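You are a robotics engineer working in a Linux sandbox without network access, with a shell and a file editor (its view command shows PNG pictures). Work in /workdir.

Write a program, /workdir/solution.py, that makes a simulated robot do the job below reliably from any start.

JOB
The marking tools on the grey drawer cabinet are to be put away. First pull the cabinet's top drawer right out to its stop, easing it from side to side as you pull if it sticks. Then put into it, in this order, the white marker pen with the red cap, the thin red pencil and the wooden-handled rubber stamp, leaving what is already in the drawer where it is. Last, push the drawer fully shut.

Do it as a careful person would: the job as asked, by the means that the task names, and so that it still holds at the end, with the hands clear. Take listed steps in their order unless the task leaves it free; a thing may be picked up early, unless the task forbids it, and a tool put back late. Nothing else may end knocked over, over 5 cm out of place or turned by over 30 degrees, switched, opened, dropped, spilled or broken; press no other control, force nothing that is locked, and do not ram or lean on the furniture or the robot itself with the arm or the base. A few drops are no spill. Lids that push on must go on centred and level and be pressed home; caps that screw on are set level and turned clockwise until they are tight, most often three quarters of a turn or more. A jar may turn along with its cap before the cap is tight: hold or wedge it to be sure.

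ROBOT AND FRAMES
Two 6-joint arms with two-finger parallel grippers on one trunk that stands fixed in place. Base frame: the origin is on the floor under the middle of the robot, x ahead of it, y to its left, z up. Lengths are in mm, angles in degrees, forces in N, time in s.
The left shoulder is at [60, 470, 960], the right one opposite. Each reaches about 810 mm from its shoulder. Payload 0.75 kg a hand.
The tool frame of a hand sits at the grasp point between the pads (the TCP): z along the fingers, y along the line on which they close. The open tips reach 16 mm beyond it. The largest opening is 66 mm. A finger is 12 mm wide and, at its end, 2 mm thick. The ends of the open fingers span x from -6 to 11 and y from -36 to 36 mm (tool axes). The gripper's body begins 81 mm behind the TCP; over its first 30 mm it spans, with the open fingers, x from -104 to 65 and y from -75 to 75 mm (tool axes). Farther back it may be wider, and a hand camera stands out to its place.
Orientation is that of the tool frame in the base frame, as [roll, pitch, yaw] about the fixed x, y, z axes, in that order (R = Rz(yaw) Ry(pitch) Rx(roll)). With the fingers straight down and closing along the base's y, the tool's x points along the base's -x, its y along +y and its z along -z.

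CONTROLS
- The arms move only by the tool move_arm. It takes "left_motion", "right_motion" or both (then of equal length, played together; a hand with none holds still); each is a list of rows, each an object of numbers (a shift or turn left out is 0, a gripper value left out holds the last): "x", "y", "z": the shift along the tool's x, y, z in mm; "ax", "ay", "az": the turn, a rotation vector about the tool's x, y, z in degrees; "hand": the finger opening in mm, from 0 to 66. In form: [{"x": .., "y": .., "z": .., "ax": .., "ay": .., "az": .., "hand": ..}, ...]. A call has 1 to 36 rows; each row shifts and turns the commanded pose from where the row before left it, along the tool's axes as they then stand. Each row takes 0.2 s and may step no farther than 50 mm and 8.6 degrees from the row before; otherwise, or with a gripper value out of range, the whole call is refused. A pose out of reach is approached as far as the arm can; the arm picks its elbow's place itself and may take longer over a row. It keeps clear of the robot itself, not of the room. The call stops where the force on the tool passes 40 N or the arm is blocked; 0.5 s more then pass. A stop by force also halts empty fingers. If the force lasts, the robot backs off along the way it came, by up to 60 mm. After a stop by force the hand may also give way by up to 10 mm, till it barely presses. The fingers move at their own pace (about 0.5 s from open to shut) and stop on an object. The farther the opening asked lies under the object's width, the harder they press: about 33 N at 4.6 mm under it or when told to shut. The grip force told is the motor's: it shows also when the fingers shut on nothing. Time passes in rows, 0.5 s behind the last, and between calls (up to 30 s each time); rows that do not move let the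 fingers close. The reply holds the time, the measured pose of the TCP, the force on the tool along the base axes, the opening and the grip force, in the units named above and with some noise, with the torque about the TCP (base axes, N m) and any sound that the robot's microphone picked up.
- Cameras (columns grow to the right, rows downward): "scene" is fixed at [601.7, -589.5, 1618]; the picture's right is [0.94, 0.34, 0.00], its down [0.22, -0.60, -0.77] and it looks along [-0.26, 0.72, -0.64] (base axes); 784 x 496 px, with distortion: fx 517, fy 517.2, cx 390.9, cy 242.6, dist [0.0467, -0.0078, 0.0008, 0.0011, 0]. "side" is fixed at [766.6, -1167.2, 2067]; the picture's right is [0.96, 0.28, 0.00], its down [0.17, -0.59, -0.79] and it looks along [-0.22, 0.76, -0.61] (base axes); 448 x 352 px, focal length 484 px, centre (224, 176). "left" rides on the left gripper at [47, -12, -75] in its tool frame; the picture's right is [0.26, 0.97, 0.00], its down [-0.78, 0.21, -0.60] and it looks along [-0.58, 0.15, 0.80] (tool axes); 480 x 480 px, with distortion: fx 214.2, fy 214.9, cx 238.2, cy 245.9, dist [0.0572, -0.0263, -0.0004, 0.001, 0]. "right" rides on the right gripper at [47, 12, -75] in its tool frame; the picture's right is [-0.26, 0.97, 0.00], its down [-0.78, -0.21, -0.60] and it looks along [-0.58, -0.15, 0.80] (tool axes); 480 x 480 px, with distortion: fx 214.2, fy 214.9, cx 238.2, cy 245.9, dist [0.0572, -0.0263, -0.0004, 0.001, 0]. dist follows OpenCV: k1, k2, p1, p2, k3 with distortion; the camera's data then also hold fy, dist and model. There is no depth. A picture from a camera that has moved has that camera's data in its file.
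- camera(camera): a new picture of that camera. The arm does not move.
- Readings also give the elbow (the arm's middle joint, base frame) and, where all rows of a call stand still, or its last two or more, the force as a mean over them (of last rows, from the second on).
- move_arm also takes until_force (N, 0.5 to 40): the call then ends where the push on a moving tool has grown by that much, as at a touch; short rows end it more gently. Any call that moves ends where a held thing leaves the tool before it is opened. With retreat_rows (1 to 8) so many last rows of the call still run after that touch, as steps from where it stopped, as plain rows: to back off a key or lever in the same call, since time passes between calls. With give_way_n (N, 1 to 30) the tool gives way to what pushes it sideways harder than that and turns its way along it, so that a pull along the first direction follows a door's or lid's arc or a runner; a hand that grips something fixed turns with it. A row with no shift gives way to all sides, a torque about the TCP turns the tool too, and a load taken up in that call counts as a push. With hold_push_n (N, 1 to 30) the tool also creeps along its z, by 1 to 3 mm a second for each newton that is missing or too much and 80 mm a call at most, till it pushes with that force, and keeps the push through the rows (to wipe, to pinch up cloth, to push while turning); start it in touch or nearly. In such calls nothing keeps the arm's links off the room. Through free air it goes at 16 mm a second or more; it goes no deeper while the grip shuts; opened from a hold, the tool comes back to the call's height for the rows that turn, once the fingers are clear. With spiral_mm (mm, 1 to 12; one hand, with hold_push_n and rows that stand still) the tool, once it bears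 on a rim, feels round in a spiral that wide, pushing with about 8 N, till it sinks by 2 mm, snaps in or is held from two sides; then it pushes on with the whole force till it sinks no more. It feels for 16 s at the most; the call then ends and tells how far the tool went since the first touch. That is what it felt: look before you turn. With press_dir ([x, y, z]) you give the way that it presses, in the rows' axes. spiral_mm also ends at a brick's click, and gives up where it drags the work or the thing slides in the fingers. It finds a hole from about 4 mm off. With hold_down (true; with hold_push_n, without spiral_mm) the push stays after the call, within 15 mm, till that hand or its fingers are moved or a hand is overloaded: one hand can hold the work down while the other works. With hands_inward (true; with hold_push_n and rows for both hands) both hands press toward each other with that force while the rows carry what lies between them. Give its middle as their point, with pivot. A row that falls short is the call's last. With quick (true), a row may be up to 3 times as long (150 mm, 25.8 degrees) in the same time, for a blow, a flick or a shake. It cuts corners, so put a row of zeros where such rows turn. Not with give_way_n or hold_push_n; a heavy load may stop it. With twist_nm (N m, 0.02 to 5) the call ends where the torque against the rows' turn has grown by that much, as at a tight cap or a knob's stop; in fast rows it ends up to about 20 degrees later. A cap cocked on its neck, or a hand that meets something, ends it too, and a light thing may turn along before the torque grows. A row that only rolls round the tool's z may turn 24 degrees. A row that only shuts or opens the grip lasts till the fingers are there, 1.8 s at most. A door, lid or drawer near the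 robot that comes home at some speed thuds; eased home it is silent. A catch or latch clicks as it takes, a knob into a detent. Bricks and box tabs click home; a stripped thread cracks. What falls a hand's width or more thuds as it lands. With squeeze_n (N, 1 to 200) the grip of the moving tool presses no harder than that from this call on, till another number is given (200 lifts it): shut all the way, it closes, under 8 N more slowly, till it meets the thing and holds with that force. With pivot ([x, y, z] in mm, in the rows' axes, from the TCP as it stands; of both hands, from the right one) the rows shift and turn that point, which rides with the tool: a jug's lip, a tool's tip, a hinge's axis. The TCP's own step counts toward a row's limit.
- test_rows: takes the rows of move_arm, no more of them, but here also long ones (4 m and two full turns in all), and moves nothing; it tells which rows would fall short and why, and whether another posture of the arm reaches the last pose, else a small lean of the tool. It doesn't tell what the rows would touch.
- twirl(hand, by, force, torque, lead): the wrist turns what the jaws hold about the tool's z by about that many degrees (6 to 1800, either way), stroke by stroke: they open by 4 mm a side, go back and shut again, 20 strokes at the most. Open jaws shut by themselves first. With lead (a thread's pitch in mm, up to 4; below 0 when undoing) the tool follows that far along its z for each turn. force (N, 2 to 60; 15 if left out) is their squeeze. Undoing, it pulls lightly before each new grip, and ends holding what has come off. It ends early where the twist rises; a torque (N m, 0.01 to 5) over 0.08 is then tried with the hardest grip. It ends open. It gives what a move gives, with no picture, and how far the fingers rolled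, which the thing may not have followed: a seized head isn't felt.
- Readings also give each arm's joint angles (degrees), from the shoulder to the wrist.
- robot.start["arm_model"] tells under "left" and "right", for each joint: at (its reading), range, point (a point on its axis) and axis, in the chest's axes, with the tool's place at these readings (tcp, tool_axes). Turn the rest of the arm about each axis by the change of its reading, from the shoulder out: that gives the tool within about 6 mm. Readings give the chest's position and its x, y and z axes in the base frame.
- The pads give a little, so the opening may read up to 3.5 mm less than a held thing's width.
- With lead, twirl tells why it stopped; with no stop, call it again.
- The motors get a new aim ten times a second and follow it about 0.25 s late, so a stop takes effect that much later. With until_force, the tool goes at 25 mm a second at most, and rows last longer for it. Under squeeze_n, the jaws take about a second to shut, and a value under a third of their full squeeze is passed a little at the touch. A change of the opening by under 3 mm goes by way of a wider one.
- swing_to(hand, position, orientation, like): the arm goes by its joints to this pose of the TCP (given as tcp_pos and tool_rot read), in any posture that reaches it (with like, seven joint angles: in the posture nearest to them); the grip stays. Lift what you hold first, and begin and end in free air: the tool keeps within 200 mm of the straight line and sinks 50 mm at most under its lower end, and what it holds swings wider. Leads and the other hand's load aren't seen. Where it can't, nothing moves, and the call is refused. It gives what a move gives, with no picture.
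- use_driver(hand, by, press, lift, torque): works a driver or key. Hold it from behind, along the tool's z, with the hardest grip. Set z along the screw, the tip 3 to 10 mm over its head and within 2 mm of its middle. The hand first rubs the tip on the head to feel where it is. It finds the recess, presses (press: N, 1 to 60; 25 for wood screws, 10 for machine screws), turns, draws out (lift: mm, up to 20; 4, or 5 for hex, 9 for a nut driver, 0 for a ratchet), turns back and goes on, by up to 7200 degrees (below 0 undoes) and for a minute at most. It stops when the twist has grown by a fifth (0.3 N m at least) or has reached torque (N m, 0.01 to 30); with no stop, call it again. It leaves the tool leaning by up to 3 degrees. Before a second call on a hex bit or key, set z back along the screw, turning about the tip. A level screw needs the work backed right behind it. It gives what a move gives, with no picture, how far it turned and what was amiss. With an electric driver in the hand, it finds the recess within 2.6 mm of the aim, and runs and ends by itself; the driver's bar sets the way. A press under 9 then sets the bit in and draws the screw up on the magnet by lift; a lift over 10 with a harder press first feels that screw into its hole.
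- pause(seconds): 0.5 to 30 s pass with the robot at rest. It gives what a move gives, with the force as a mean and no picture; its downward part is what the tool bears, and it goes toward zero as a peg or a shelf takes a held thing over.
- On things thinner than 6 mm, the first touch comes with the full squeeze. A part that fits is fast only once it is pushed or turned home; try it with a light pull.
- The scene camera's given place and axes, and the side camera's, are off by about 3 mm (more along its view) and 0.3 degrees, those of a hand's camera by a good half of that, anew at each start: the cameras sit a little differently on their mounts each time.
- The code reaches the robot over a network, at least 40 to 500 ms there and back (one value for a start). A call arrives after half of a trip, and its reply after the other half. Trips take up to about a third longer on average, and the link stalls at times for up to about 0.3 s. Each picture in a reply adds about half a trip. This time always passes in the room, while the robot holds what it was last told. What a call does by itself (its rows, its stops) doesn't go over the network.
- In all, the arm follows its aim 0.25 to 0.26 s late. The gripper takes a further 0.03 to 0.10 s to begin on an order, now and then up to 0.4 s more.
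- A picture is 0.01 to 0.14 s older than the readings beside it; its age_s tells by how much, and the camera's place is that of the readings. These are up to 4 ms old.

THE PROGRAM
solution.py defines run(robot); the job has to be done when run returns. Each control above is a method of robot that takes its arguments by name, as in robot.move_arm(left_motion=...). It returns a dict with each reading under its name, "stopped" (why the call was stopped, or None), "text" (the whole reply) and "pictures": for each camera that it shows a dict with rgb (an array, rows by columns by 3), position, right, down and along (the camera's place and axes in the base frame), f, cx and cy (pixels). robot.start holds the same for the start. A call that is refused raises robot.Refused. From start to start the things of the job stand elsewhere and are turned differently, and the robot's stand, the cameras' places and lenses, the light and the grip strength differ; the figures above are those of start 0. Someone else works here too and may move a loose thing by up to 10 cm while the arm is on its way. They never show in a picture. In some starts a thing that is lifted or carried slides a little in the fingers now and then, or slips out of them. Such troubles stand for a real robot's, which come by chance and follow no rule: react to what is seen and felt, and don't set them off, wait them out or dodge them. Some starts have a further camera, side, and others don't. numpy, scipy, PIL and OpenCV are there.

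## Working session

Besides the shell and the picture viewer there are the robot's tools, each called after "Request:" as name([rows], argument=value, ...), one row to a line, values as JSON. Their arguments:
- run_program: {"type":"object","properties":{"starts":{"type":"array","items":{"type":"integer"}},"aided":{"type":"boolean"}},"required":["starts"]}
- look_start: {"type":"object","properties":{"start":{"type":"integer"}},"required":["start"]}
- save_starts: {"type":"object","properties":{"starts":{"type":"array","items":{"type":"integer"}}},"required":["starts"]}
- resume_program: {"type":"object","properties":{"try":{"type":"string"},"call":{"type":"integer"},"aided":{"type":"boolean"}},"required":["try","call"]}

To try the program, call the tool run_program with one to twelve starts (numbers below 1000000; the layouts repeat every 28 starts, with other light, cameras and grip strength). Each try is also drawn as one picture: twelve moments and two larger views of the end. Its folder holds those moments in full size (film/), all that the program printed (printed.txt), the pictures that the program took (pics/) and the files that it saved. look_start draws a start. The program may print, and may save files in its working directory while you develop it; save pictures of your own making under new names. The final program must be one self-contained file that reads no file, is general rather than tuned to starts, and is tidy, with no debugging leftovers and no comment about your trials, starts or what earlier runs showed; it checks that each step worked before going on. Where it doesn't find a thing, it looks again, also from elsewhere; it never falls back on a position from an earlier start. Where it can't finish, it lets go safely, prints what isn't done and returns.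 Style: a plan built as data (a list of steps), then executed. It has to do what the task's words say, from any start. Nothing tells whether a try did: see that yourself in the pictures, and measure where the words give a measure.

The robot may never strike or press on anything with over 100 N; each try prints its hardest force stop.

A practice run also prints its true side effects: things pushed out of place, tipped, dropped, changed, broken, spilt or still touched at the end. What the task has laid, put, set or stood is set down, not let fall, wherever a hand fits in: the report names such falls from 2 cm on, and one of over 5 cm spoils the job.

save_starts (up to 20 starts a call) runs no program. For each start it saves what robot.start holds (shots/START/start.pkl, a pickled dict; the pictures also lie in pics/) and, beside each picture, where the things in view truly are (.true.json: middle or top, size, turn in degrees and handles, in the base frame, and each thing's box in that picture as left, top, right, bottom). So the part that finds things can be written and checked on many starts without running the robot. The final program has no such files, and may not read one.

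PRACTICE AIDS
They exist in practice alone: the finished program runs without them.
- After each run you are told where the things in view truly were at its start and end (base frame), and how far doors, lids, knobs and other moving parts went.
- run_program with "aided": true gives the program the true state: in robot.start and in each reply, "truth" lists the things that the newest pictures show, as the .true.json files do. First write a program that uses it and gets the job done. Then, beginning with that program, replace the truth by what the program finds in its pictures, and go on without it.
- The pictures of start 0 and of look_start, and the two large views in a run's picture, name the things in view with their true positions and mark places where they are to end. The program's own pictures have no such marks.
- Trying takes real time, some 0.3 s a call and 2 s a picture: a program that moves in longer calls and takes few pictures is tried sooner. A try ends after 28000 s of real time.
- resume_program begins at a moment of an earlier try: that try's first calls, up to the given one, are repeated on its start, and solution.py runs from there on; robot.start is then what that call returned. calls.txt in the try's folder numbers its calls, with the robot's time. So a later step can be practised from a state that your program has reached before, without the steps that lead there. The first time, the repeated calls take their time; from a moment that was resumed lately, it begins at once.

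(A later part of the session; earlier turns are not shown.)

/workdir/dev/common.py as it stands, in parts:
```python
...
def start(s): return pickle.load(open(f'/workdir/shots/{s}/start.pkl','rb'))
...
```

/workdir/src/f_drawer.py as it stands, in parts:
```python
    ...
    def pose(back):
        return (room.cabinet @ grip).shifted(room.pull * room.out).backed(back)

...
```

```bash
cd /workdir; cat > dev/lg.sh <<'E'
#!/bin/bash
# compact log: lg.sh run [pattern]
sed -E -e 's/slide_drawer\///; s/until_force/uf/; s/\/(line|travel)\/follow/:/; s/ +/ /g; s/\(right hand\)|\(left hand\)//; s/the force on the tool/F/; s/; the commanded pose.*//; s/changed by as much as was asked/UF/; s/\(the readings.*//' /workdir/runs/$1/log.txt | awk '{ if ($1=="miss") {sub(/ sag.*/,""); printf "%s", $0} else if ($1=="out") printf " %s",$0; else printf "\n%s",$0 }' | grep -E "${2:-.}" | cut -c1-${3:-260}
E
chmod +x dev/lg.sh; dev/lg.sh 010_start11 | head -24; echo; dev/lg.sh 010_start2 'haul|leave|look'; echo;  dev/lg.sh 010_start17 'haul|leave|look|stroke'
```

```text
cabinet [554.8 181.2 0. ] 427.56
stroke right [-32.2 -43.3 874. ] [ 0.4 0.9 -0. ] 365.0 6.53
 32.0 l go: n7 [ 289.6 469.5 1158.9] lag [-5.3 0.5 2.2] F [10.4 -0.3 8.4] w 66.0 dr 0.0
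 39.2 r go: n32 [476.3 48.5 868.9] lag [ 1.6 -4.7 -11. ] F [2.9 2.8 2.6] w 36.0 dr 0.0
 look1 r err [0. 0. 0. 0. 0. 0.] chg [-14.3 5.5 -12.5 -1.9 0.1 3.2 0. ] sd [1.7 0.7 0.9 0.3 0.2 0.4 4. ] 156 0.92 0.0
 41.3 r settle: n4 [499.8 97.4 872.4] lag [ 2.5 1.8 -3.8] F [-14.4 -17.7 6.1] w 36.0 dr 0.0 miss [2.6 0.3 1.6]
 42.2 r settle: n1 [503.9 98.1 873.2] lag [ 4.4 -2.2 -2.8] F [-15.6 -17.1 8. ] w 36.0 dr 0.0 miss [-1.5 -0.4 0.8]
 look2 r err [-14.3 5.5 -12.5 -1.9 0.1 3.2] chg [-0.5 1.5 0.6 -0.5 -0.3 -0.8 0. ] sd [1.7 0.6 0.9 0.5 0.2 0.3 4. ] 120 0.74 0.0
 44.0 r settle: n2 [511.5 115.2 873. ] lag [-0.4 2. -3.1] F [-16.6 -19.2 7.6] w 36.0 dr 0.0 miss [-0.2 0.4 1. ]
 45.5 r take_handle: n4 [523.4 139. 872.8] lag [-1.5 0.5 -2.2] F [-18.8 -24.3 8.8] w 36.0 dr 0.0 miss [-0.9 -1. 1.2]
 46.8 r take_handle/set_opening n2 [523.6 139.1 872.5] lag [-1.7 0.4 -1.9] F [-10.8 -13.5 6.8] w 11.2 dr 0.1
 49.0 r haul: n7 [523.7 134.9 872.4] lag [ 3.8 -6. 16.7] F [-11.2 -14.5 2.9] w 11.2 dr 3.8 stopped in row 7 : F passed its limit at 40 N  miss [-0.1 -3.8 0.1] out 4.2
 50.6 r haul: n14 {'uf': 25} [523.8 134.1 872.5] lag [ 2.6 -61.2 15.3] F [ 2.1 3.2 -1. ] w 11.2 dr 4.5 stopped in row 3 : F UF miss [ -0.2 -59.2 -0.1] out 5.0
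 51.8 r haul: n12 {'uf': 25} [523.8 132.7 872.4] lag [ 2.7 -60.6 15.5] F [-20.3 -24.4 5.8] w 11.2 dr 6.0 stopped in row 2 : F UF miss [ -0.1 -58.6 0.1] out 6.4
 53.1 r haul: n12 {'uf': 25} [523.9 130.7 872.4] lag [ 2.5 -60. 15.4] F [-21.8 -25.7 7.4] w 11.2 dr 7.8 stopped in row 3 : F UF miss [ -0.2 -58. 0. ] out 8.4
 54.3 r haul: n17 {'uf': 14} [524.1 129. 872.2] lag [ 2.7 -35.2 15.9] F [-16.3 -19.8 5.1] w 11.2 dr 9.3 stopped in row 3 : F UF miss [ -0.3 -33.3 0.2] out 10.1
 55.6 r leave_handle/set_opening n2 [524.1 129.3 872.7] lag [ 3.7 -0.5 16.3] F [-14.1 -17.8 4.3] w 36.0 dr 9.2
 57.3 r leave_handle: n5 [490.9 67.5 856.2] lag [ 5.5 -3.2 31. ] F [ 14.9 15.3 -11.5] w 36.0 dr 9.8 miss [ 1.8 -0.8 15.6]
 65.1 r go: n35 [ 284.2 -470.4 1161.8] lag [-6.4 -1.2 4.9] F [10.6 -0.1 8.7] w 36.0 dr 9.8
vantage [ 404.6 106.2 1060. ] [ 0.6 -0.3 -0.8] 0.93
 73.0 l go: n33 [ 405.4 104.7 1051.1] lag [-2.8 -2.1 -1.7] F [ 1.1 -2.5 7.8] w 66.0 dr 9.8
 look3 l err [0. 0. 0. 0. 0. 0.] chg [ 8.6 2.9 -2.4 -0.2 2.9 2.1 -0.7] sd [2.2 1.6 3.9 0.2 0.4 0.1 0.6] 92 0.53 0.44
vantage [ 437.1 99. 1060. ] [ 0.6 0.3 -0.8] 1.0
 76.6 l go: n10 [ 436.3 96.4 1059.2] lag [-1.4 -0.9 3.4] F [-11.8 22.8 -8.8] w 66.0 dr 9.8

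 look1 r err [0. 0. 0. 0. 0. 0.] chg [-12.5 4.3 -13.2 -3.3 -2.9 1.7 0. ] sd [2.1 0.7 0.5 0.2 0.2 0.3 4. ] 180 0.8 0.0
 look2 r err [-12.5 4.3 -13.2 -3.3 -2.9 1.7] chg [-0.6 1. -0. -0.2 -0.2 -0.9 0. ] sd [1.6 0.4 0.4 0.2 0.1 0.2 4. ] 146 0.76 0.0
 47.9 r haul: n7 [482.2 146.3 871.9] lag [ 0.4 -0.5 24.7] F [21.2 27.3 -9.2] w 7.8 dr 6.1 miss [-0.4 -1.3 -0.4] out 6.7
 51.0 r haul: n12 {'uf': 25} [483.6 87.9 872.5] lag [ 0.3 -1.4 23.6] F [18.2 20.8 -7.3] w 7.8 dr 63.7 miss [-1.4 -1.6 -0.6] out 65.1
 53.9 r haul: n12 {'uf': 25} [483.9 30.7 872.7] lag [ 1. -2.8 22.2] F [16.1 16.3 -8.5] w 7.8 dr 120.7 miss [-0.3 -2.8 -0.2] out 122.3
 56.9 r haul: n12 {'uf': 25} [483.9 -26.1 872.5] lag [ 1.5 -3.4 21.4] F [ 16.2 14.9 -10.3] w 7.8 dr 177.0 miss [ 0. -3.2 0.2] out 179.1
 59.9 r haul: n12 {'uf': 25} [483.8 -82.5 872.4] lag [ 1.7 -3.9 20.2] F [ 14.4 11.3 -11. ] w 7.8 dr 233.3 miss [ 0.1 -3.6 0.1] out 235.5
 62.9 r haul: n12 {'uf': 25} [ 483.5 -138.3 872.4] lag [ 2. -4.7 19. ] F [ 15.8 11.2 -12.3] w 7.8 dr 288.9 miss [ 0.3 -4.2 0. ] out 291.3
 65.8 r haul: n12 {'uf': 25} [ 483.1 -190.7 872. ] lag [ 2.1 -6.8 18.5] F [ 11.9 7.9 -11.8] w 7.8 dr 341.2 miss [ 0.4 -6.3 0.4] out 343.7
 66.8 r haul: n2 {'uf': 25} [ 483. -192.7 871.9] lag [ 1.9 -4.9 18.2] F [ 12.2 7.3 -10.5] w 7.8 dr 343.3 miss [ 0.1 -4.3 0.1] out 345.7
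 71.0 r haul: n17 {'uf': 14} [ 482.6 -214.5 872.1] lag [ 2.2 -13.8 17.4] F [ 0.8 0.8 -1.2] w 7.8 dr 365.0 stopped in row 17 : F UF miss [ 0.4 -13.2 -0.2] out 367.5
 72.2 r leave_handle/set_opening n2 [ 482.6 -214.5 872.1] lag [ 2.2 -0.3 17.6] F [-1.6 0.2 2.6] w 35.7 dr 365.0
 73.8 r leave_handle: n5 [ 465.1 -281.3 871.4] lag [ 0.8 -1. 24.3] F [ 11.8 0.9 -11.2] w 35.7 dr 365.0 miss [-0.7 -0.4 8. ]
 look3 l err [0. 0. 0. 0. 0. 0.] chg [ 1.8 9.5 2.4 -1.4 2.9 -0.1 -1.9] sd [1.4 0.4 0.5 0.2 0.3 0.1 1.8] 234 0.8 0.87
 look4 l err [ 1.8 9.5 2.4 -1.4 2.9 -0.1] chg [-0.6 1.9 -1.3 0.4 0.4 0.6 0. ] sd [1.9 0.4 1.1 0.3 0.4 0.1 4. ] 188 0.77 0.78
 look5 r err [-12.7 5.2 -12.8 -3.4 -3. 0.7] chg [-5.1 2.1 -7.3 -2.4 -0.3 1.9 -3.3] sd [2.1 2.4 0.5 0.2 0.1 0.3 2.4] 195 0.82 0.9
 look6 r err [ -9.4 3.8 -11.5 -3.5 -1.4 2.1] chg [-0.5 0.8 -0.5 -0.1 0.1 0.2 1. ] sd [1.6 2. 0.3 0.1 0.1 0.2 2. ] 173 0.91 0.9
 115.7 r haul: n4 [ 484.4 -206.8 872.3] lag [ 4.5 3. 12.7] F [-16.1 -8.2 9.5] w 7.8 dr 359.0 miss [-0.2 2. -0.1] out 359.17
 118.6 r haul: n12 {'uf': 25} [ 485.1 -149. 872.7] lag [ 3.5 3.4 13.2] F [-15.8 -8.8 9.5] w 7.8 dr 301.2 miss [-0.7 2.2 -0.4] out 301.37
 121.6 r haul: n12 {'uf': 25} [485.5 -91.3 873.2] lag [ 3.3 3.7 14.1] F [-15.6 -10.9 9.1] w 7.8 dr 243.6 miss [-0.4 2.3 -0.5] out 243.67
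 124.6 r haul: n12 {'uf': 25} [485.8 -35.5 873.3] lag [ 2.7 5.8 15.5] F [-13.6 -13.1 6.8] w 7.8 dr 188.3 miss [-0.3 4.2 -0.1] out 187.87
 127.5 r haul: n12 {'uf': 25} [486.1 20.4 873.5] lag [ 2.1 5.9 16.4] F [-13.3 -15. 7.9] w 7.8 dr 132.5 miss [-0.3 4.1 -0.2] out 131.97
 130.5 r haul: n12 {'uf': 25} [486.1 76.1 873.5] lag [ 1. 6.5 17.2] F [-12.7 -16.9 8.6] w 7.8 dr 77.4 miss [-0. 4.3 0. ] out 76.27
 133.5 r haul: n12 {'uf': 25} [485.1 132.7 873.3] lag [ 1.3 5.8 18.4] F [-15.5 -22.1 8.6] w 7.8 dr 21.5 miss [1. 3.4 0.2] out 19.67
 136.7 r haul: n17 {'uf': 14} [485.5 155.5 872.6] lag [-0.5 14.8 19.6] F [ 6.1 6.4 -1.2] w 7.6 dr -0.0 heard: click stopped in row 14 : F passed its limit at 40 N  miss [-0.4 12.2 0.7] out -3.13
 137.9 r leave_handle/set_opening n2 [485.1 155.5 872.1] lag [0.4 0. 0.5] F [ 5.5 7.2 -4. ] w 35.5 dr -0.0
 140.1 r leave_handle: n8 [466.2 88.8 901. ] lag [ 1.8 -2. 17.1] F [14.8 16.2 -9.2] w 35.5 dr 1.6 miss [ -1.3 0.6 -17.9]

stroke left [ 0.7 -39.7 873.4] [ 0.3 0.9 -0.3] 70.65 -6.25
 look1 l err [0. 0. 0. 0. 0. 0.] chg [-7.8 3. -7.2 -3. 0.7 1.5 0. ] sd [2.1 1.5 0.6 0.3 0.2 0.4 4. ] 182 0.66 0.0
 look2 l err [-7.8 3. -7.2 -3. 0.7 1.5] chg [-0.9 0.8 -0.3 0.2 -0.2 0. 0. ] sd [1.4 1. 0.4 0.2 0.2 0.2 4. ] 153 0.58 0.0
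 45.5 l haul: n5 [459.8 740.9 872.9] lag [ 9.2 -8.1 6. ] F [-22.8 1.8 3.3] w 8.1 dr 1.0 miss [ 4.9 -4.9 0.1] out 1.06
 48.9 l haul: n13 {'uf': 25} [499.1 700. 872.8] lag [ 6.8 -5.5 6.1] F [-27.3 -1.3 4.4] w 8.1 dr 58.1 miss [ 3. -1.7 0.1] out 57.77
 50.3 l haul: n3 {'uf': 25} [506.2 692.3 872.9] lag [ 5.7 -5.4 5.9] F [-28.2 -1.5 3.6] w 8.1 dr 68.6 miss [ 2. -1.4 -0.1] out 68.24
 51.7 l leave_handle/set_opening n2 [509.3 689.7 874.6] lag [ 2.6 -2.8 4.2] F [-18.7 -0.9 4.2] w 36.0 dr 68.7
 53.5 l leave_handle: n5 [540.6 628.8 899.8] lag [ 0.3 -2.8 4.4] F [-16.6 1.2 2.8] w 36.0 dr 68.7 miss [-2.3 1.7 -1.6]
stroke left [-70. 7.5 921. ] [ 0.3 -0. -1. ] 365.0 3.22
 look3 l err [-8.6 3.8 -7.5 -2.8 0.5 1.5] chg [-1.1 -1.4 3.1 -0.5 -1.5 -0.6 0. ] sd [2.4 1.3 1.8 0.5 0.8 0.2 0.9] 174 0.74 0.67
 look4 l err [-5.1 0.3 -0.3 -1.8 -1.3 0. ] chg [-0.7 0.3 -1. 0.1 0. 0.4 2. ] sd [1.3 0.9 1. 0.5 0.6 0.1 0.8] 128 0.53 0.56
 74.1 l haul: n6 [427.2 673.6 920.7] lag [ 6.2 -2.8 2.6] F [-18.6 -3.9 -1.3] w 15.9 dr 72.6 miss [ 2.4 -2.8 0.1] out 74.62
 77.2 l haul: n12 {'uf': 25} [467.1 634.4 921. ] lag [ 6. -4. 2.1] F [-18.7 -2.1 -0.8] w 15.9 dr 128.6 miss [ 2.4 -3.4 -0.3] out 130.55
 80.4 l haul: n12 {'uf': 25} [509.7 592.1 921. ] lag [ 3.1 -1.4 2.3] F [-20.7 -2.6 1.8] w 16.2 dr 188.4 miss [-0.3 -0.3 0. ] out 190.58
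 83.6 l haul: n12 {'uf': 25} [552.2 550.1 920.9] lag [ 2.8 -2.2 2.3] F [-22.7 -0.8 1.2] w 16.2 dr 248.0 miss [-0.2 -0.6 0.1] out 250.33
 86.8 l haul: n12 {'uf': 25} [594.5 507.6 920.9] lag [ 2.5 -2.2 2.1] F [-24.7 1.1 1.8] w 16.2 dr 307.9 miss [-0. -0.1 0. ] out 310.29
 89.2 l haul: n8 {'uf': 25} [623.3 478.9 920.9] lag [ 1.2 -2.8 1.7] F [-28.9 2.4 1.6] w 16.2 dr 348.6 miss [-0.8 0.5 0. ] out 350.95
 92.2 l haul: n17 {'uf': 14} [635.1 467.3 921. ] lag [ 14.3 -16.9 1.5] F [24.4 -3.5 9.4] w 16.5 dr 365.0 stopped in row 12 : F passed its limit at 40 N  miss [ 12.9 -13.2 -0.1] out 367.5
 93.6 l leave_handle/set_opening n2 [635.3 467.3 921. ] lag [-0.2 0. 0. ] F [ 5. -1. 2.1] w 36.5 dr 365.0
 95.9 l leave_handle: n7 [626.7 449.2 992. ] lag [ 0.6 0.2 -1.5] F [-26.6 4.4 -7.8] w 36.5 dr 365.0 miss [-0.6 2.5 -3.4]
 look5 l err [-5.8 0.6 -1.3 -1.7 -1.3 0.4] chg [-3.3 4.9 -7.4 -1.9 1.2 -0.9 -6.6] sd [0.7 0.7 1. 0.2 0.1 0.1 1. ] 235 0.71 0.79
 look6 l err [-6.6 5.2 -8.2 -2.9 0.5 -0.7] chg [ 0.3 -2.4 1.3 -0.7 -0.5 -0.4 -4.3] sd [2. 1.9 2. 0.6 0.7 0.2 2.6] 161 0.72 0.74
stroke left [-70. 7.5 921. ] [ 0.3 -0. -1. ] 82.98 -6.25
 look7 l err [-6.2 2.7 -6.8 -3.5 -0.1 -1.1] chg [ 0.1 -1.9 2.4 0.5 -0.1 -0.1 -1.3] sd [2.5 2.4 2.3 0.4 0.4 0.2 2.9] 81 0.51 0.51
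 look8 l err [-4.8 0.2 -3. -2.3 -0.2 -1. ] chg [-0.5 -0.3 0.2 -0. 0. 0.4 0.3] sd [2. 1.9 1.7 0.4 0.4 0.2 2.2] 69 0.5 0.5
 130.4 l haul: n6 [631.9 469.4 921.5] lag [-1.4 6.7 10.1] F [31.9 -4.6 3.2] w 15.9 dr 361.1 miss [-2.8 3.2 0. ] out 362.82
 133.6 l haul: n12 {'uf': 25} [592.5 508.9 921.3] lag [-1.3 5.6 9.5] F [26.8 -2.6 -0.5] w 15.9 dr 305.2 miss [-2.9 3.1 0.2] out 307.03
 136.8 l haul: n12 {'uf': 25} [553.6 547.7 921.2] lag [-1.8 5.8 8.9] F [22.9 -2. -0.9] w 15.9 dr 250.4 miss [-3.4 3.8 0.1] out 252.09
 139.9 l haul: n12 {'uf': 25} [515.7 585.6 920.9] lag [-2.8 6.8 8.7] F [20.6 -1. -1.4] w 16.2 dr 196.8 miss [-4.4 4.7 0.3] out 198.49
 143.3 l haul: n13 {'uf': 25} [476.7 624.2 920.5] lag [-1.8 6.2 8.5] F [18. 0.5 -0.8] w 16.2 dr 142.1 miss [-3.3 4. 0.4] out 143.62
 146.7 l haul: n13 {'uf': 25} [438.2 661.9 920. ] lag [-2.5 7.3 8.3] F [17.1 0.8 -1. ] w 16.5 dr 88.5 miss [-3.8 4.9 0.5] out 89.74
 147.8 l haul: n2 {'uf': 25} [437.2 662.6 919.7] lag [-2.4 6.5 8.1] F [16.4 2.9 -2. ] w 16.5 dr 87.4 miss [-3.8 4.1 0.3] out 88.54
 149.0 l haul: n2 {'uf': 25} [436.7 662.9 919.6] lag [-2.1 6.1 7.9] F [13.3 1.2 -3.3] w 16.8 dr 87.0 miss [-3.4 3.6 0.1] out 87.97
 150.2 l haul: n2 {'uf': 25} [436.7 662.9 919.4] lag [-2.2 6. 8. ] F [13.4 0.9 -2.9] w 16.8 dr 86.9 miss [-3.5 3.5 0.2] out 87.97
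 151.3 l haul: n2 {'uf': 25} [436.5 663.1 919.3] lag [-2. 5.8 7.9] F [17. 3.7 -1.2] w 17.1 dr 86.8 miss [-3.3 3.3 0.1] out 87.69
 152.5 l haul: n2 {'uf': 25} [436.4 663.1 919.2] lag [-1.9 5.8 7.9] F [14. 2.1 -2.5] w 17.1 dr 86.7 miss [-3.2 3.3 0.1] out 87.62
 153.7 l haul: n2 {'uf': 25} [436.2 663.1 919.2] lag [-1.7 5.8 7.8] F [13.1 0.8 -3. ] w 17.4 dr 86.7 miss [-3.1 3.3 0. ] out 87.48
 154.8 l haul: n2 {'uf': 25} [435.9 663.4 919.4] lag [-1.5 5.4 7.6] F [17.6 3.6 -1.6] w 17.4 dr 86.6 miss [-2.9 2.9 -0.2] out 87.06
 156.0 l haul: n2 {'uf': 25} [435.7 663.5 919.4] lag [-1.3 5.3 7.8] F [10. 0.4 -3.5] w 17.4 dr 86.5 miss [-2.7 2.8 0. ] out 86.84
 157.0 l haul: n1 {'uf': 25} [435.6 663.5 919.4] lag [-1.3 5.2 7.8] F [11.2 0.4 -3.6] w 17.7 dr 86.5 miss [-2.6 2.7 0. ] out 86.77
 158.0 l haul: n1 {'uf': 25} [435.5 663.5 919.4] lag [-1.2 5.2 7.8] F [13.6 1.9 -5.8] w 18.0 dr 86.4 miss [-2.6 2.7 0. ] out 86.7
 158.9 l haul: n1 {'uf': 25} [435.2 663.6 919.4] lag [-1. 5. 7.8] F [13. 2.3 -4.2] w 18.0 dr 86.4 miss [-2.3 2.5 0. ] out 86.42
 159.9 l haul: n1 {'uf': 25} [435. 663.8 919.4] lag [-0.8 4.7 7.8] F [13.3 1.6 -5.5] w 18.3 dr 86.1 miss [-2.2 2.2 0. ] out 86.14
 160.9 l haul: n1 {'uf': 25} [434.7 664. 919.3] lag [-0.6 4.5 7.9] F [13.3 1.3 -5.3] w 18.3 dr 85.9 miss [-1.9 2. 0.1] out 85.78
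 162.2 l leave_handle/set_opening n2 [433.7 666.2 919.4] lag [0.4 2.3 7.8] F [ 5.3 2.8 -7. ] w 36.5 dr 85.6
 164.2 l leave_handle: n6 [414. 667.8 989.5] lag [ 0.9 2.1 10.5] F [ 0.6 -0.8 -9.7] w 36.5 dr 85.6 miss [-1.3 -2.2 -3.3]
stroke left [ 0.7 -39.7 873.4] [ 0.3 0.9 -0.3] 0.0 14.85
 look9 l err [-5.2 -0.1 -2.8 -2.3 -0.2 -0.6] chg [-5.2 2.5 -8.7 -1.2 1. 0.6 0.7] sd [1.8 1.5 0.6 0.2 0.1 0.3 1. ] 274 0.85 0.9
 look10 l err [ -8.8 2.5 -10.6 -2.8 0.9 0.2] chg [-1.5 1.7 1.4 -0.5 -0.3 0.6 -1.5] sd [1.2 1. 0.3 0.1 0.1 0.2 0.8] 264 0.84 0.9
 184.8 l haul: n4 [516.9 683.2 872.2] lag [-2.3 6.2 13.9] F [26.4 -1. -3.4] w 8.1 dr 82.9 miss [-3.8 3.9 0.1] out 82.45
 188.2 l haul: n13 {'uf': 25} [480.2 721.7 872.1] lag [-4.2 6.3 13.2] F [24.5 1.1 -5.1] w 8.1 dr 29.4 miss [-5.6 4.1 0.1] out 29.27
 189.7 l haul: n4 {'uf': 25} [474.6 728. 871.6] lag [-3. 6. 13.5] F [21.3 -0.2 -4.2] w 8.1 dr 21.2 miss [-4.5 3.8 0.5] out 20.85
 190.9 l haul: n2 {'uf': 25} [474.4 728.2 871.5] lag [-2.5 6.1 13.1] F [21.8 -0.4 -4.6] w 8.1 dr 20.9 miss [-3.9 4. 0.1] out 20.57
 192.1 l haul: n2 {'uf': 25} [474.3 728.4 871.4] lag [-2.4 5.9 13.1] F [20.6 -0.4 -4.6] w 8.1 dr 20.8 miss [-3.8 3.7 0.1] out 20.36
 193.2 l haul: n2 {'uf': 25} [474.2 728.4 871.4] lag [-2.2 5.9 13. ] F [20.9 -0.9 -4.3] w 8.1 dr 20.7 miss [-3.7 3.8 0. ] out 20.29
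 194.4 l haul: n2 {'uf': 25} [474.2 728.5 871.4] lag [-2.3 5.8 13. ] F [21.9 -0.6 -4.9] w 8.1 dr 20.7 miss [-3.7 3.6 0. ] out 20.22
 195.6 l haul: n2 {'uf': 25} [474.2 728.7 871.6] lag [-2.3 5.6 12.8] F [20.3 -1. -2.2] w 8.1 dr 20.4 miss [-3.7 3.5 -0.2] out 20.07
 196.8 l haul: n2 {'uf': 25} [474.2 728.7 871.5] lag [-2.2 5.7 13.1] F [19.6 -0.4 -2.5] w 8.1 dr 20.4 miss [-3.6 3.6 0.1] out 20.07
 197.9 l haul: n2 {'uf': 25} [474.1 728.7 871.5] lag [-2.1 5.7 13. ] F [21.7 0.5 -4.2] w 8.1 dr 20.3 miss [-3.5 3.6 0. ] out 20.0
 199.1 l haul: n2 {'uf': 25} [474.2 728.8 871.4] lag [-2.2 5.6 13.1] F [19.7 -1.6 -3.1] w 8.1 dr 20.3 miss [-3.6 3.4 0.1] out 20.0
 200.2 l haul: n2 {'uf': 25} [474.1 728.9 871.4] lag [-2. 5.5 13. ] F [19.3 -0.2 -2.4] w 8.1 dr 20.3 miss [-3.4 3.4 0. ] out 19.86
 204.6 l haul: n18 {'uf': 14} [459.8 743.8 870.9] lag [-9.1 11.9 13.2] F [26.2 -3.7 -4.4] w 8.1 dr -0.0 heard: click miss [-10.4 9.9 0.5] out -0.79
 206.0 l leave_handle/set_opening n2 [451.2 754.2 871.4] lag [-0.5 1.5 12.7] F [14.9 4.3 -9.1] w 36.2 dr -0.0
 208.0 l leave_handle: n6 [472.3 691.3 900.1] lag [ 2.8 -0.2 14.9] F [-2. 1.3 -8. ] w 36.2 dr -0.0 miss [-1.7 1.3 -1.6]
```

```bash
cd /workdir; head -14 runs/010_start2/log.txt | cut -c1-200; python - <<'E'
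import pickle
for s in (2,11,17,0,3,5):
    d=pickle.load(open(f'/workdir/shots/{s}/start.pkl','rb')); print(s,d['right_tcp_pos'],d['right_tool_rot'],d['left_tcp_pos'],d['left_tool_rot'],d['chest position'],d['chest axes'])
E
dev/lg.sh 010_start9 'haul|leave|look|stroke|take' 200
```

```text
cabinet [500.3 190.9   0. ] 238.34
stroke right [-17.5 -39.1 873.7] [ 0.3  1.  -0.2] 365.0 13.71
 31.9 l go/travel/follow n7  [ 288.8  472.4 1158.5] lag [-4.2 -0.8  2.6] F [ 9.6 -0.4  7.5] w 65.9 dr 0.0
 39.2 r go/travel/follow n33  [457.8  56.  878.8] lag [-1.4  2.6  3.8] F [-12.3 -13.7   6.1] w 35.9 dr 0.0
 look1 r err [0. 0. 0. 0. 0. 0.] chg [-12.5   4.3 -13.2  -3.3  -2.9   1.7   0. ] sd [2.1 0.7 0.5 0.2 0.2 0.3 4. ] 180 0.8 0.0
 40.8 r settle/line/follow n3  [470.4 107.3 875.5] lag [-1.8  4.3  5.3] F [-13.5 -15.6   6.4] w 35.9 dr 0.0
   miss [0.7 1.8 5.8] sag [ 0.2  0.9  0.1 -0.9  0.4 -0.2]
 41.8 r settle/line/follow n2  [471.5 109.3 879.3] lag [-1.5  4.9 31.4] F [-5.  -4.6 -3.6] w 35.9 dr 0.0
   miss [-0.4 -0.2  2. ] sag [ 0.2  1.1  0.3 -1.2  0.5 -0.6]
 look2 r err [-12.5   4.3 -13.2  -3.3  -2.9   1.7] chg [-0.6  1.  -0.  -0.2 -0.2 -0.9  0. ] sd [1.6 0.4 0.4 0.2 0.1 0.2 4. ] 146 0.76 0.0
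 43.4 r settle/line/follow n3  [475.2 127.3 877. ] lag [-1.6  4.4  6. ] F [-14.7 -18.2   7. ] w 35.9 dr 0.0
   miss [1.1 0.8 0.9] sag [ 0.2  0.9 -0.1 -1.2  0.5 -0.6]
 44.8 r take_handle/line/follow n4  [482.  153.  873.1] lag [-1.8  2.9  6.4] F [-15.2 -19.8   7.4] w 35.9 dr 0.0
   miss [ 0.8 -1.2  0.5] sag [ 0.2  0.9 -0.1 -1.2  0.5 -0.6]
2 [300.2, -470.1, 1158.6] [180.0, -0.3, 179.8] [327.3, 260.4, 1120.1] [179.7, -0.5, -180.0] [0.1, -0.0, 959.9] [[1.0, 0.0, 0.0], [0.0, 1.0, 0.0], [0.0, 0.0, 1.0]]
11 [283.8, -59.3, 1118.1] [-179.3, -0.4, -180.0] [323.7, 265.6, 1119.8] [179.5, -0.5, 179.9] [-0.2, -0.1, 959.9] [[1.0, -0.0002, 0.0], [0.0002, 1.0, 0.0], [0.0, 0.0, 1.0]]
17 [300.6, -470.0, 1158.5] [-179.9, -0.3, -180.0] [66.0, 738.5, 1143.9] [-178.6, 0.0, -179.9] [-0.0, 0.0, 959.9] [[1.0, 0.0, 0.0], [0.0, 1.0, 0.0], [0.0, 0.0, 1.0]]
0 [286.3, -50.1, 1118.5] [-179.3, -0.4, -180.0] [330.2, 257.0, 1120.1] [179.6, -0.5, 179.9] [-0.0, -0.0, 960.2] [[1.0, -0.0002, 0.0], [0.0002, 1.0, 0.0], [0.0, 0.0, 1.0]]
3 [300.3, -469.9, 1158.3] [179.9, -0.4, 179.8] [274.2, 316.7, 1155.2] [179.7, -0.3, -180.0] [-0.1, 0.0, 960.0] [[1.0, 0.0, 0.0], [0.0, 1.0, 0.0], [0.0, 0.0, 1.0]]
5 [300.6, -470.1, 1158.1] [-179.9, -0.4, -179.9] [305.2, 180.4, 1118.9] [179.4, -0.4, 179.9] [0.1, 0.1, 960.1] [[1.0, 0.0, 0.0], [0.0, 1.0, 0.0], [0.0, 0.0, 1.0]]
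stroke left [-28.3 -37.8 873.7] [ 0.8 0.5 -0.1] 35.32 -7.03
 look1 l err [0. 0. 0. 0. 0. 0.] chg [-0.2 -4. -2.2 1.6 0.7 0.5 0. ] sd [5.8 0.8 0.7 0.2 0.4 0.4 4. ] 65 0.24 0.0
 look2 l err [0. 0. 0. 0. 0. 0.] chg [ 0.1 -7. 8.8 4.6 -3. -0.3 0. ] sd [5.6 1. 0.9 0.3 0.4 0.5 4. ] 103 0.46 0.0
 45.1 l take_handle: n5 [573.2 143.4 877.8] lag [ 1.8 -0. -0. ] F [-13.6 14.4 5.3] w 36.0 dr 0.0 miss [-1.2 0.9 -4.1]
 46.6 l take_handle/set_opening n2 [574.4 143.2 880.9] lag [ 0.6 0.2 -3.1] F [-14.6 14.4 6.7] w 11.6 dr 0.5
 48.6 l haul: n6 [575. 141.6 880.8] lag [-1.7 -9.1 3.8] F [-22.1 25.8 5.4] w 11.6 dr 1.6 miss [-0.6 -6.4 0.1] out 1.6
 50.8 l haul: n7 {'uf': 25} [575.9 113.2 880.6] lag [-2.7 -7.6 3.8] F [-19.5 27.5 4.2] w 11.6 dr 28.4 miss [-1.1 -5.3 0.2] out 29.99
 52.0 l haul: n2 {'uf': 25} [576.1 111.7 880.5] lag [-2. -6.1 3.6] F [-20. 28.8 4.3] w 11.6 dr 29.8 miss [-0.2 -3.8 0.1] out 31.49
 53.0 l haul: n1 {'uf': 25} [576.1 111.3 880.6] lag [-1.8 -5.6 3.4] F [-18.4 28.6 4.6] w 11.6 dr 30.0 miss [-0. -3.4 -0.1] out 31.89
 54.1 l haul: n1 {'uf': 25} [576.4 111.1 880.7] lag [-2.2 -5.4 3.4] F [-17.2 25.1 3.7] w 11.2 dr 30.0 miss [-0.3 -3.2 -0.1] out 32.09
 55.1 l haul: n1 {'uf': 25} [576.4 111.1 880.7] lag [-1.9 -5.4 3.5] F [-15.7 23.5 3.1] w 11.2 dr 30.1 miss [-0. -3.2 0. ] out 32.09
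 56.1 l haul: n1 {'uf': 25} [576.4 111. 880.7] lag [-1.9 -5.3 3.4] F [-16.7 25.1 2.9] w 11.2 dr 30.1 miss [-0. -3.1 0. ] out 32.19
 57.1 l haul: n1 {'uf': 25} [576.4 111. 880.7] lag [-1.9 -5.3 3.4] F [-15. 23.1 2.9] w 11.2 dr 30.1 miss [-0. -3.1 0. ] out 32.19
 58.1 l haul: n1 {'uf': 25} [576.4 111. 880.7] lag [-1.9 -5.3 3.4] F [-12.9 21.2 2.3] w 11.2 dr 30.1 miss [-0. -3.1 0. ] out 32.19
 59.2 l haul: n1 {'uf': 25} [576.4 110.9 880.7] lag [-1.9 -5.2 3.4] F [-12.8 20. 2.5] w 11.2 dr 30.2 miss [-0. -3. 0.] out 32.29
 60.2 l haul: n1 {'uf': 25} [576.4 110.9 880.7] lag [-1.9 -5.2 3.4] F [-12.2 18.1 3.1] w 11.2 dr 30.2 miss [-0. -3. 0.] out 32.29
 61.2 l haul: n1 {'uf': 25} [576.4 110.9 880.7] lag [-1.9 -5.2 3.4] F [-10.4 17.2 2.5] w 11.2 dr 30.2 miss [-0. -3. 0.] out 32.29
 62.2 l haul: n1 {'uf': 25} [576.4 110.9 880.7] lag [-1.9 -5.2 3.4] F [-8.9 15.7 2.2] w 11.2 dr 30.3 miss [-0. -3. 0.] out 32.29
 63.2 l haul: n1 {'uf': 25} [576.4 110.8 880.7] lag [-1.9 -5.1 3.5] F [-8.8 14.4 2.1] w 11.2 dr 30.3 miss [-0. -2.9 0. ] out 32.39
 64.7 l leave_handle/set_opening n2 [574.8 108.4 880.6] lag [-0.3 -2.7 3.6] F [-1.5 1.7 1.1] w 36.4 dr 30.3
 67.1 l leave_handle: n7 [516.9 70.2 887.1] lag [-0.1 -4.8 6.9] F [-9.3 18.9 1.8] w 36.4 dr 30.3 miss [ 2.2 -2.9 3.6]
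stroke right [-32.2 -43.2 874.9] [ 0.4 0.9 -0.2] 365.0 4.37
 look3 r err [0. 0. 0. 0. 0. 0.] chg [ 2.8 -7.2 1.1 -0.1 -2.8 -0. -2.1] sd [2.2 1.3 1. 0.3 0.2 0.4 1.2] 146 0.82 0.73
 look4 r err [ 2.8 -7.2 1.1 -0.1 -2.8 -0. ] chg [ 0.4 0.1 1.2 -0.3 0. 0.3 -0.8] sd [1.5 0.6 0.5 0.2 0.2 0.3 0.6] 169 0.89 0.85
 100.1 r take_handle: n5 [569.2 109.4 878.2] lag [-1.3 0.9 -4.5] F [-11.9 -16.4 9.1] w 36.0 dr 30.3 miss [-1.3 0.1 -3.3]
 101.5 r take_handle/set_opening n2 [569.5 109.9 874.7] lag [-1.6 0.4 -1. ] F [-4.4 -7.3 6.2] w 11.2 dr 30.0
 103.8 r haul: n7 [569.4 102.6 874.6] lag [ 3.3 -2.7 18.3] F [ 14.8 21.8 -11.8] w 11.2 dr 37.0 miss [ 0.1 -0.7 0.1] out 36.7
 107.0 r haul: n12 {'uf': 25} [568.7 42.6 874.2] lag [ 3.2 -2.5 18. ] F [18.7 19.4 -8.8] w 11.2 dr 97.5 miss [0.4 0. 0.4] out 96.7
 110.2 r haul: n12 {'uf': 25} [568.3 -17.5 874.2] lag [ 1.6 -2.3 16.2] F [19.4 15.3 -9. ] w 11.2 dr 157.5 miss [0.1 0.1 0. ] out 156.8
 113.5 r haul: n12 {'uf': 25} [568.3 -77.2 874.2] lag [ 0.6 -2.8 15.2] F [ 19.1 12.5 -10.7] w 11.2 dr 217.2 miss [-0.3 -0.3 0. ] out 216.5
 116.7 r haul: n12 {'uf': 25} [ 568.3 -137.6 874.2] lag [-0.1 -2.1 14.4] F [ 18.1 10.6 -11.2] w 11.2 dr 277.7 miss [-0.3 0.4 0. ] out 276.9
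 120.0 r haul: n12 {'uf': 25} [ 568.5 -196.2 874.1] lag [-0.9 -3.9 13.7] F [ 18.5 9.5 -11.5] w 11.2 dr 336.3 miss [-0.5 -1.4 0.1] out 335.5
 121.5 r haul: n3 {'uf': 25} [ 568.4 -209.9 874.2] lag [-0.4 -3.3 13.3] F [ 19.8 7.3 -11.2] w 11.2 dr 350.1 miss [ 0. -0.8 -0.1] out 349.2
 124.5 r haul: n17 {'uf': 14} [ 568.4 -224.6 874.1] lag [ -0.9 -22.7 13.1] F [-1.2 0.9 0.1] w 11.2 dr 365.0 stopped in row 11 : F UF miss [ -0.2 -20.3 0.1] out 363.9
 125.9 r leave_handle/set_opening n2 [ 568.3 -224.6 874. ] lag [-0.5 -0.1 13.5] F [ 0. 0.5 -0.1] w 36.0 dr 365.0
 127.7 r leave_handle: n5 [ 536.6 -287.6 871.5] lag [-0.3 -1.5 23.7] F [ 12.6 1.1 -11.3] w 36.0 dr 365.0 miss [ 1.1 0.7 11.7]
 look5 l err [ 0.1 -7. 8.8 4.6 -3. -0.3] chg [-1.3 -9.3 -3.3 0.7 -1.7 -2.3 -0.9] sd [0.7 0.9 1.2 0.3 0.2 0.1 1.8] 211 0.7 0.75
 look6 l err [ -1.3 -11.3 -0.7 2. -2.6 -2.4] chg [ 1.5 2.3 1. -0.1 -0. -0.3 -0.5] sd [1.3 1.7 2.4 0.6 0.5 0.1 3.5] 115 0.73 0.97
stroke right [-32.2 -43.2 874.9] [ 0.4 0.9 -0.2] 35.22 -6.96
 look7 r err [ 3. -6.8 2.3 -0.5 -2.6 0.3] chg [ 0.8 -3.5 2.4 -0.7 -1.8 0. -2. ] sd [1.5 3.1 0.6 0.2 0.1 0.3 2.8] 176 0.88 0.77
 look8 r err [ 2.2 -6.5 3.4 -0.9 -2.9 0.2] chg [ 0.8 0.2 -0.1 -0.1 0.1 0.1 -0.1] sd [1.4 2.1 0.4 0.1 0.1 0.2 2. ] 177 0.89 0.81
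 174.0 r take_handle: n4 [ 568.8 -223.5 876.3] lag [-1.7 1.6 7.1] F [-12.4 -4.2 6.8] w 36.0 dr 365.0 miss [-2.6 0.6 -1.5]
 175.4 r take_handle/set_opening n2 [ 569.4 -223.1 874.9] lag [-2.3 1.2 8.5] F [-11.8 -3.8 4.5] w 11.2 dr 365.0
 177.0 r haul: n4 [ 569.3 -216.2 874.9] lag [1.1 2.2 8.7] F [-18.7 -8.1 8.1] w 11.2 dr 358.1 miss [0.1 1.1 0. ] out 354.89
 180.2 r haul: n12 {'uf': 25} [ 569.4 -158. 874.7] lag [1. 3.1 9.7] F [-18.2 -10.5 8.1] w 11.2 dr 299.6 miss [0.2 1.8 0.2] out 296.69
 183.5 r haul: n12 {'uf': 25} [569.1 -98.4 874.8] lag [ 1.3 1.8 10.1] F [-18. -10.6 6.2] w 11.2 dr 240.1 miss [ 0.6 0.4 -0.1] out 237.1
 186.8 r haul: n12 {'uf': 25} [569.4 -38.1 874.5] lag [ 0.7 1.2 11.4] F [-18.8 -14.6 6.8] w 11.2 dr 179.8 miss [ 0. -0.3 0.3] out 176.8
 190.1 r haul: n12 {'uf': 25} [569.4 22.3 874.8] lag [ 0.4 1.4 11.1] F [-21.4 -18.2 6.8] w 11.2 dr 119.0 miss [ 0.3 -0.4 -0.3] out 116.4
 193.4 r haul: n12 {'uf': 25} [569.7 84.9 875. ] lag [ 0.4 -1. 12.3] F [-20.2 -19.3 8.3] w 11.2 dr 56.2 miss [ 0. -2.6 -0.2] out 53.8
 195.1 r haul: n4 {'uf': 25} [570.1 107.1 875.3] lag [ 0.3 -2.2 12.7] F [-17.7 -18.2 10.4] w 11.2 dr 34.1 miss [-0.3 -3.6 -0.3] out 31.59
 196.5 r leave_handle/set_opening n2 [572.7 105.2 876.4] lag [-2.3 -0.3 11.6] F [-10.7 -13.2 8.7] w 36.0 dr 33.8
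 198.7 r leave_handle: n7 [546.6 39.7 881.2] lag [-2.9 1.3 37.6] F [ 15.1 15.1 -10.7] w 36.0 dr 34.1 miss [-4.7 3.9 7.7]
stroke left [-34.2 -41.5 874.7] [ 0.8 0.5 -0.1] 0.0 3.88
 look9 l err [ 0.4 -8.3 0.4 1.8 -2.5 -2.5] chg [ -1.1 -11.1 4.6 1.3 -0.3 -1.6 -0.5] sd [3.6 1. 0.5 0.2 0.2 0.3 0.7] 163 0.67 0.65
 look10 l err [ -1. -14.6 4.7 2.1 -1.3 -2.7] chg [ 0.2 -0.4 0.3 -0.2 -0.1 0.3 1.1] sd [2.4 0.6 0.5 0.2 0.2 0.2 0.5] 110 0.47 0.57
 220.9 l take_handle: n4 [566.1 107.4 876.7] lag [ 3.1 -1.8 1.2] F [-15.4 17.9 6.1] w 36.0 dr 34.1 miss [-0.1 1. -2. ]
 222.4 l take_handle/set_opening n2 [566.4 106.9 875.2] lag [ 2.8 -1.3 2.7] F [-19.8 22. 7.2] w 11.2 dr 34.0
 224.2 l haul: n5 [566.2 109.6 875.4] lag [ 3.6 2.3 17.9] F [ 17.7 -25.5 -9.1] w 11.2 dr 31.9 miss [ 0.2 5.3 -0.2] out 29.52
 225.8 l haul: n4 {'uf': 25} [565.9 118.8 875.5] lag [ 4. 2.1 17.9] F [ 16.8 -23.7 -9.3] w 11.2 dr 23.3 miss [ 0.4 5.3 -0.1] out 20.32
 227.0 l haul: n2 {'uf': 25} [565.9 119.3 875.5] lag [ 3.7 1.5 18. ] F [ 16.6 -23.8 -10.2] w 11.2 dr 23.1 miss [0. 4.8 0. ] out 19.82
 231.2 l haul: n17 {'uf': 14} [565.3 143.2 875.6] lag [ 5.2 7.3 17.6] F [ 13.6 -23.3 -9.1] w 11.2 dr -0.0 heard: click miss [ 0.8 11.1 -0.1] out -4.08
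 232.7 l leave_handle/set_opening n2 [568. 152. 873.] lag [ 2.5 -1.5 20.2] F [ 12.7 -16.4 -8.9] w 36.0 dr -0.0
 234.7 l leave_handle: n6 [507.1 116. 879. ] lag [ 0.7 -5. 18.4] F [ 12.5 -17.3 -8.8] w 36.0 dr -0.0 miss [1. 0.7 2.1]
```

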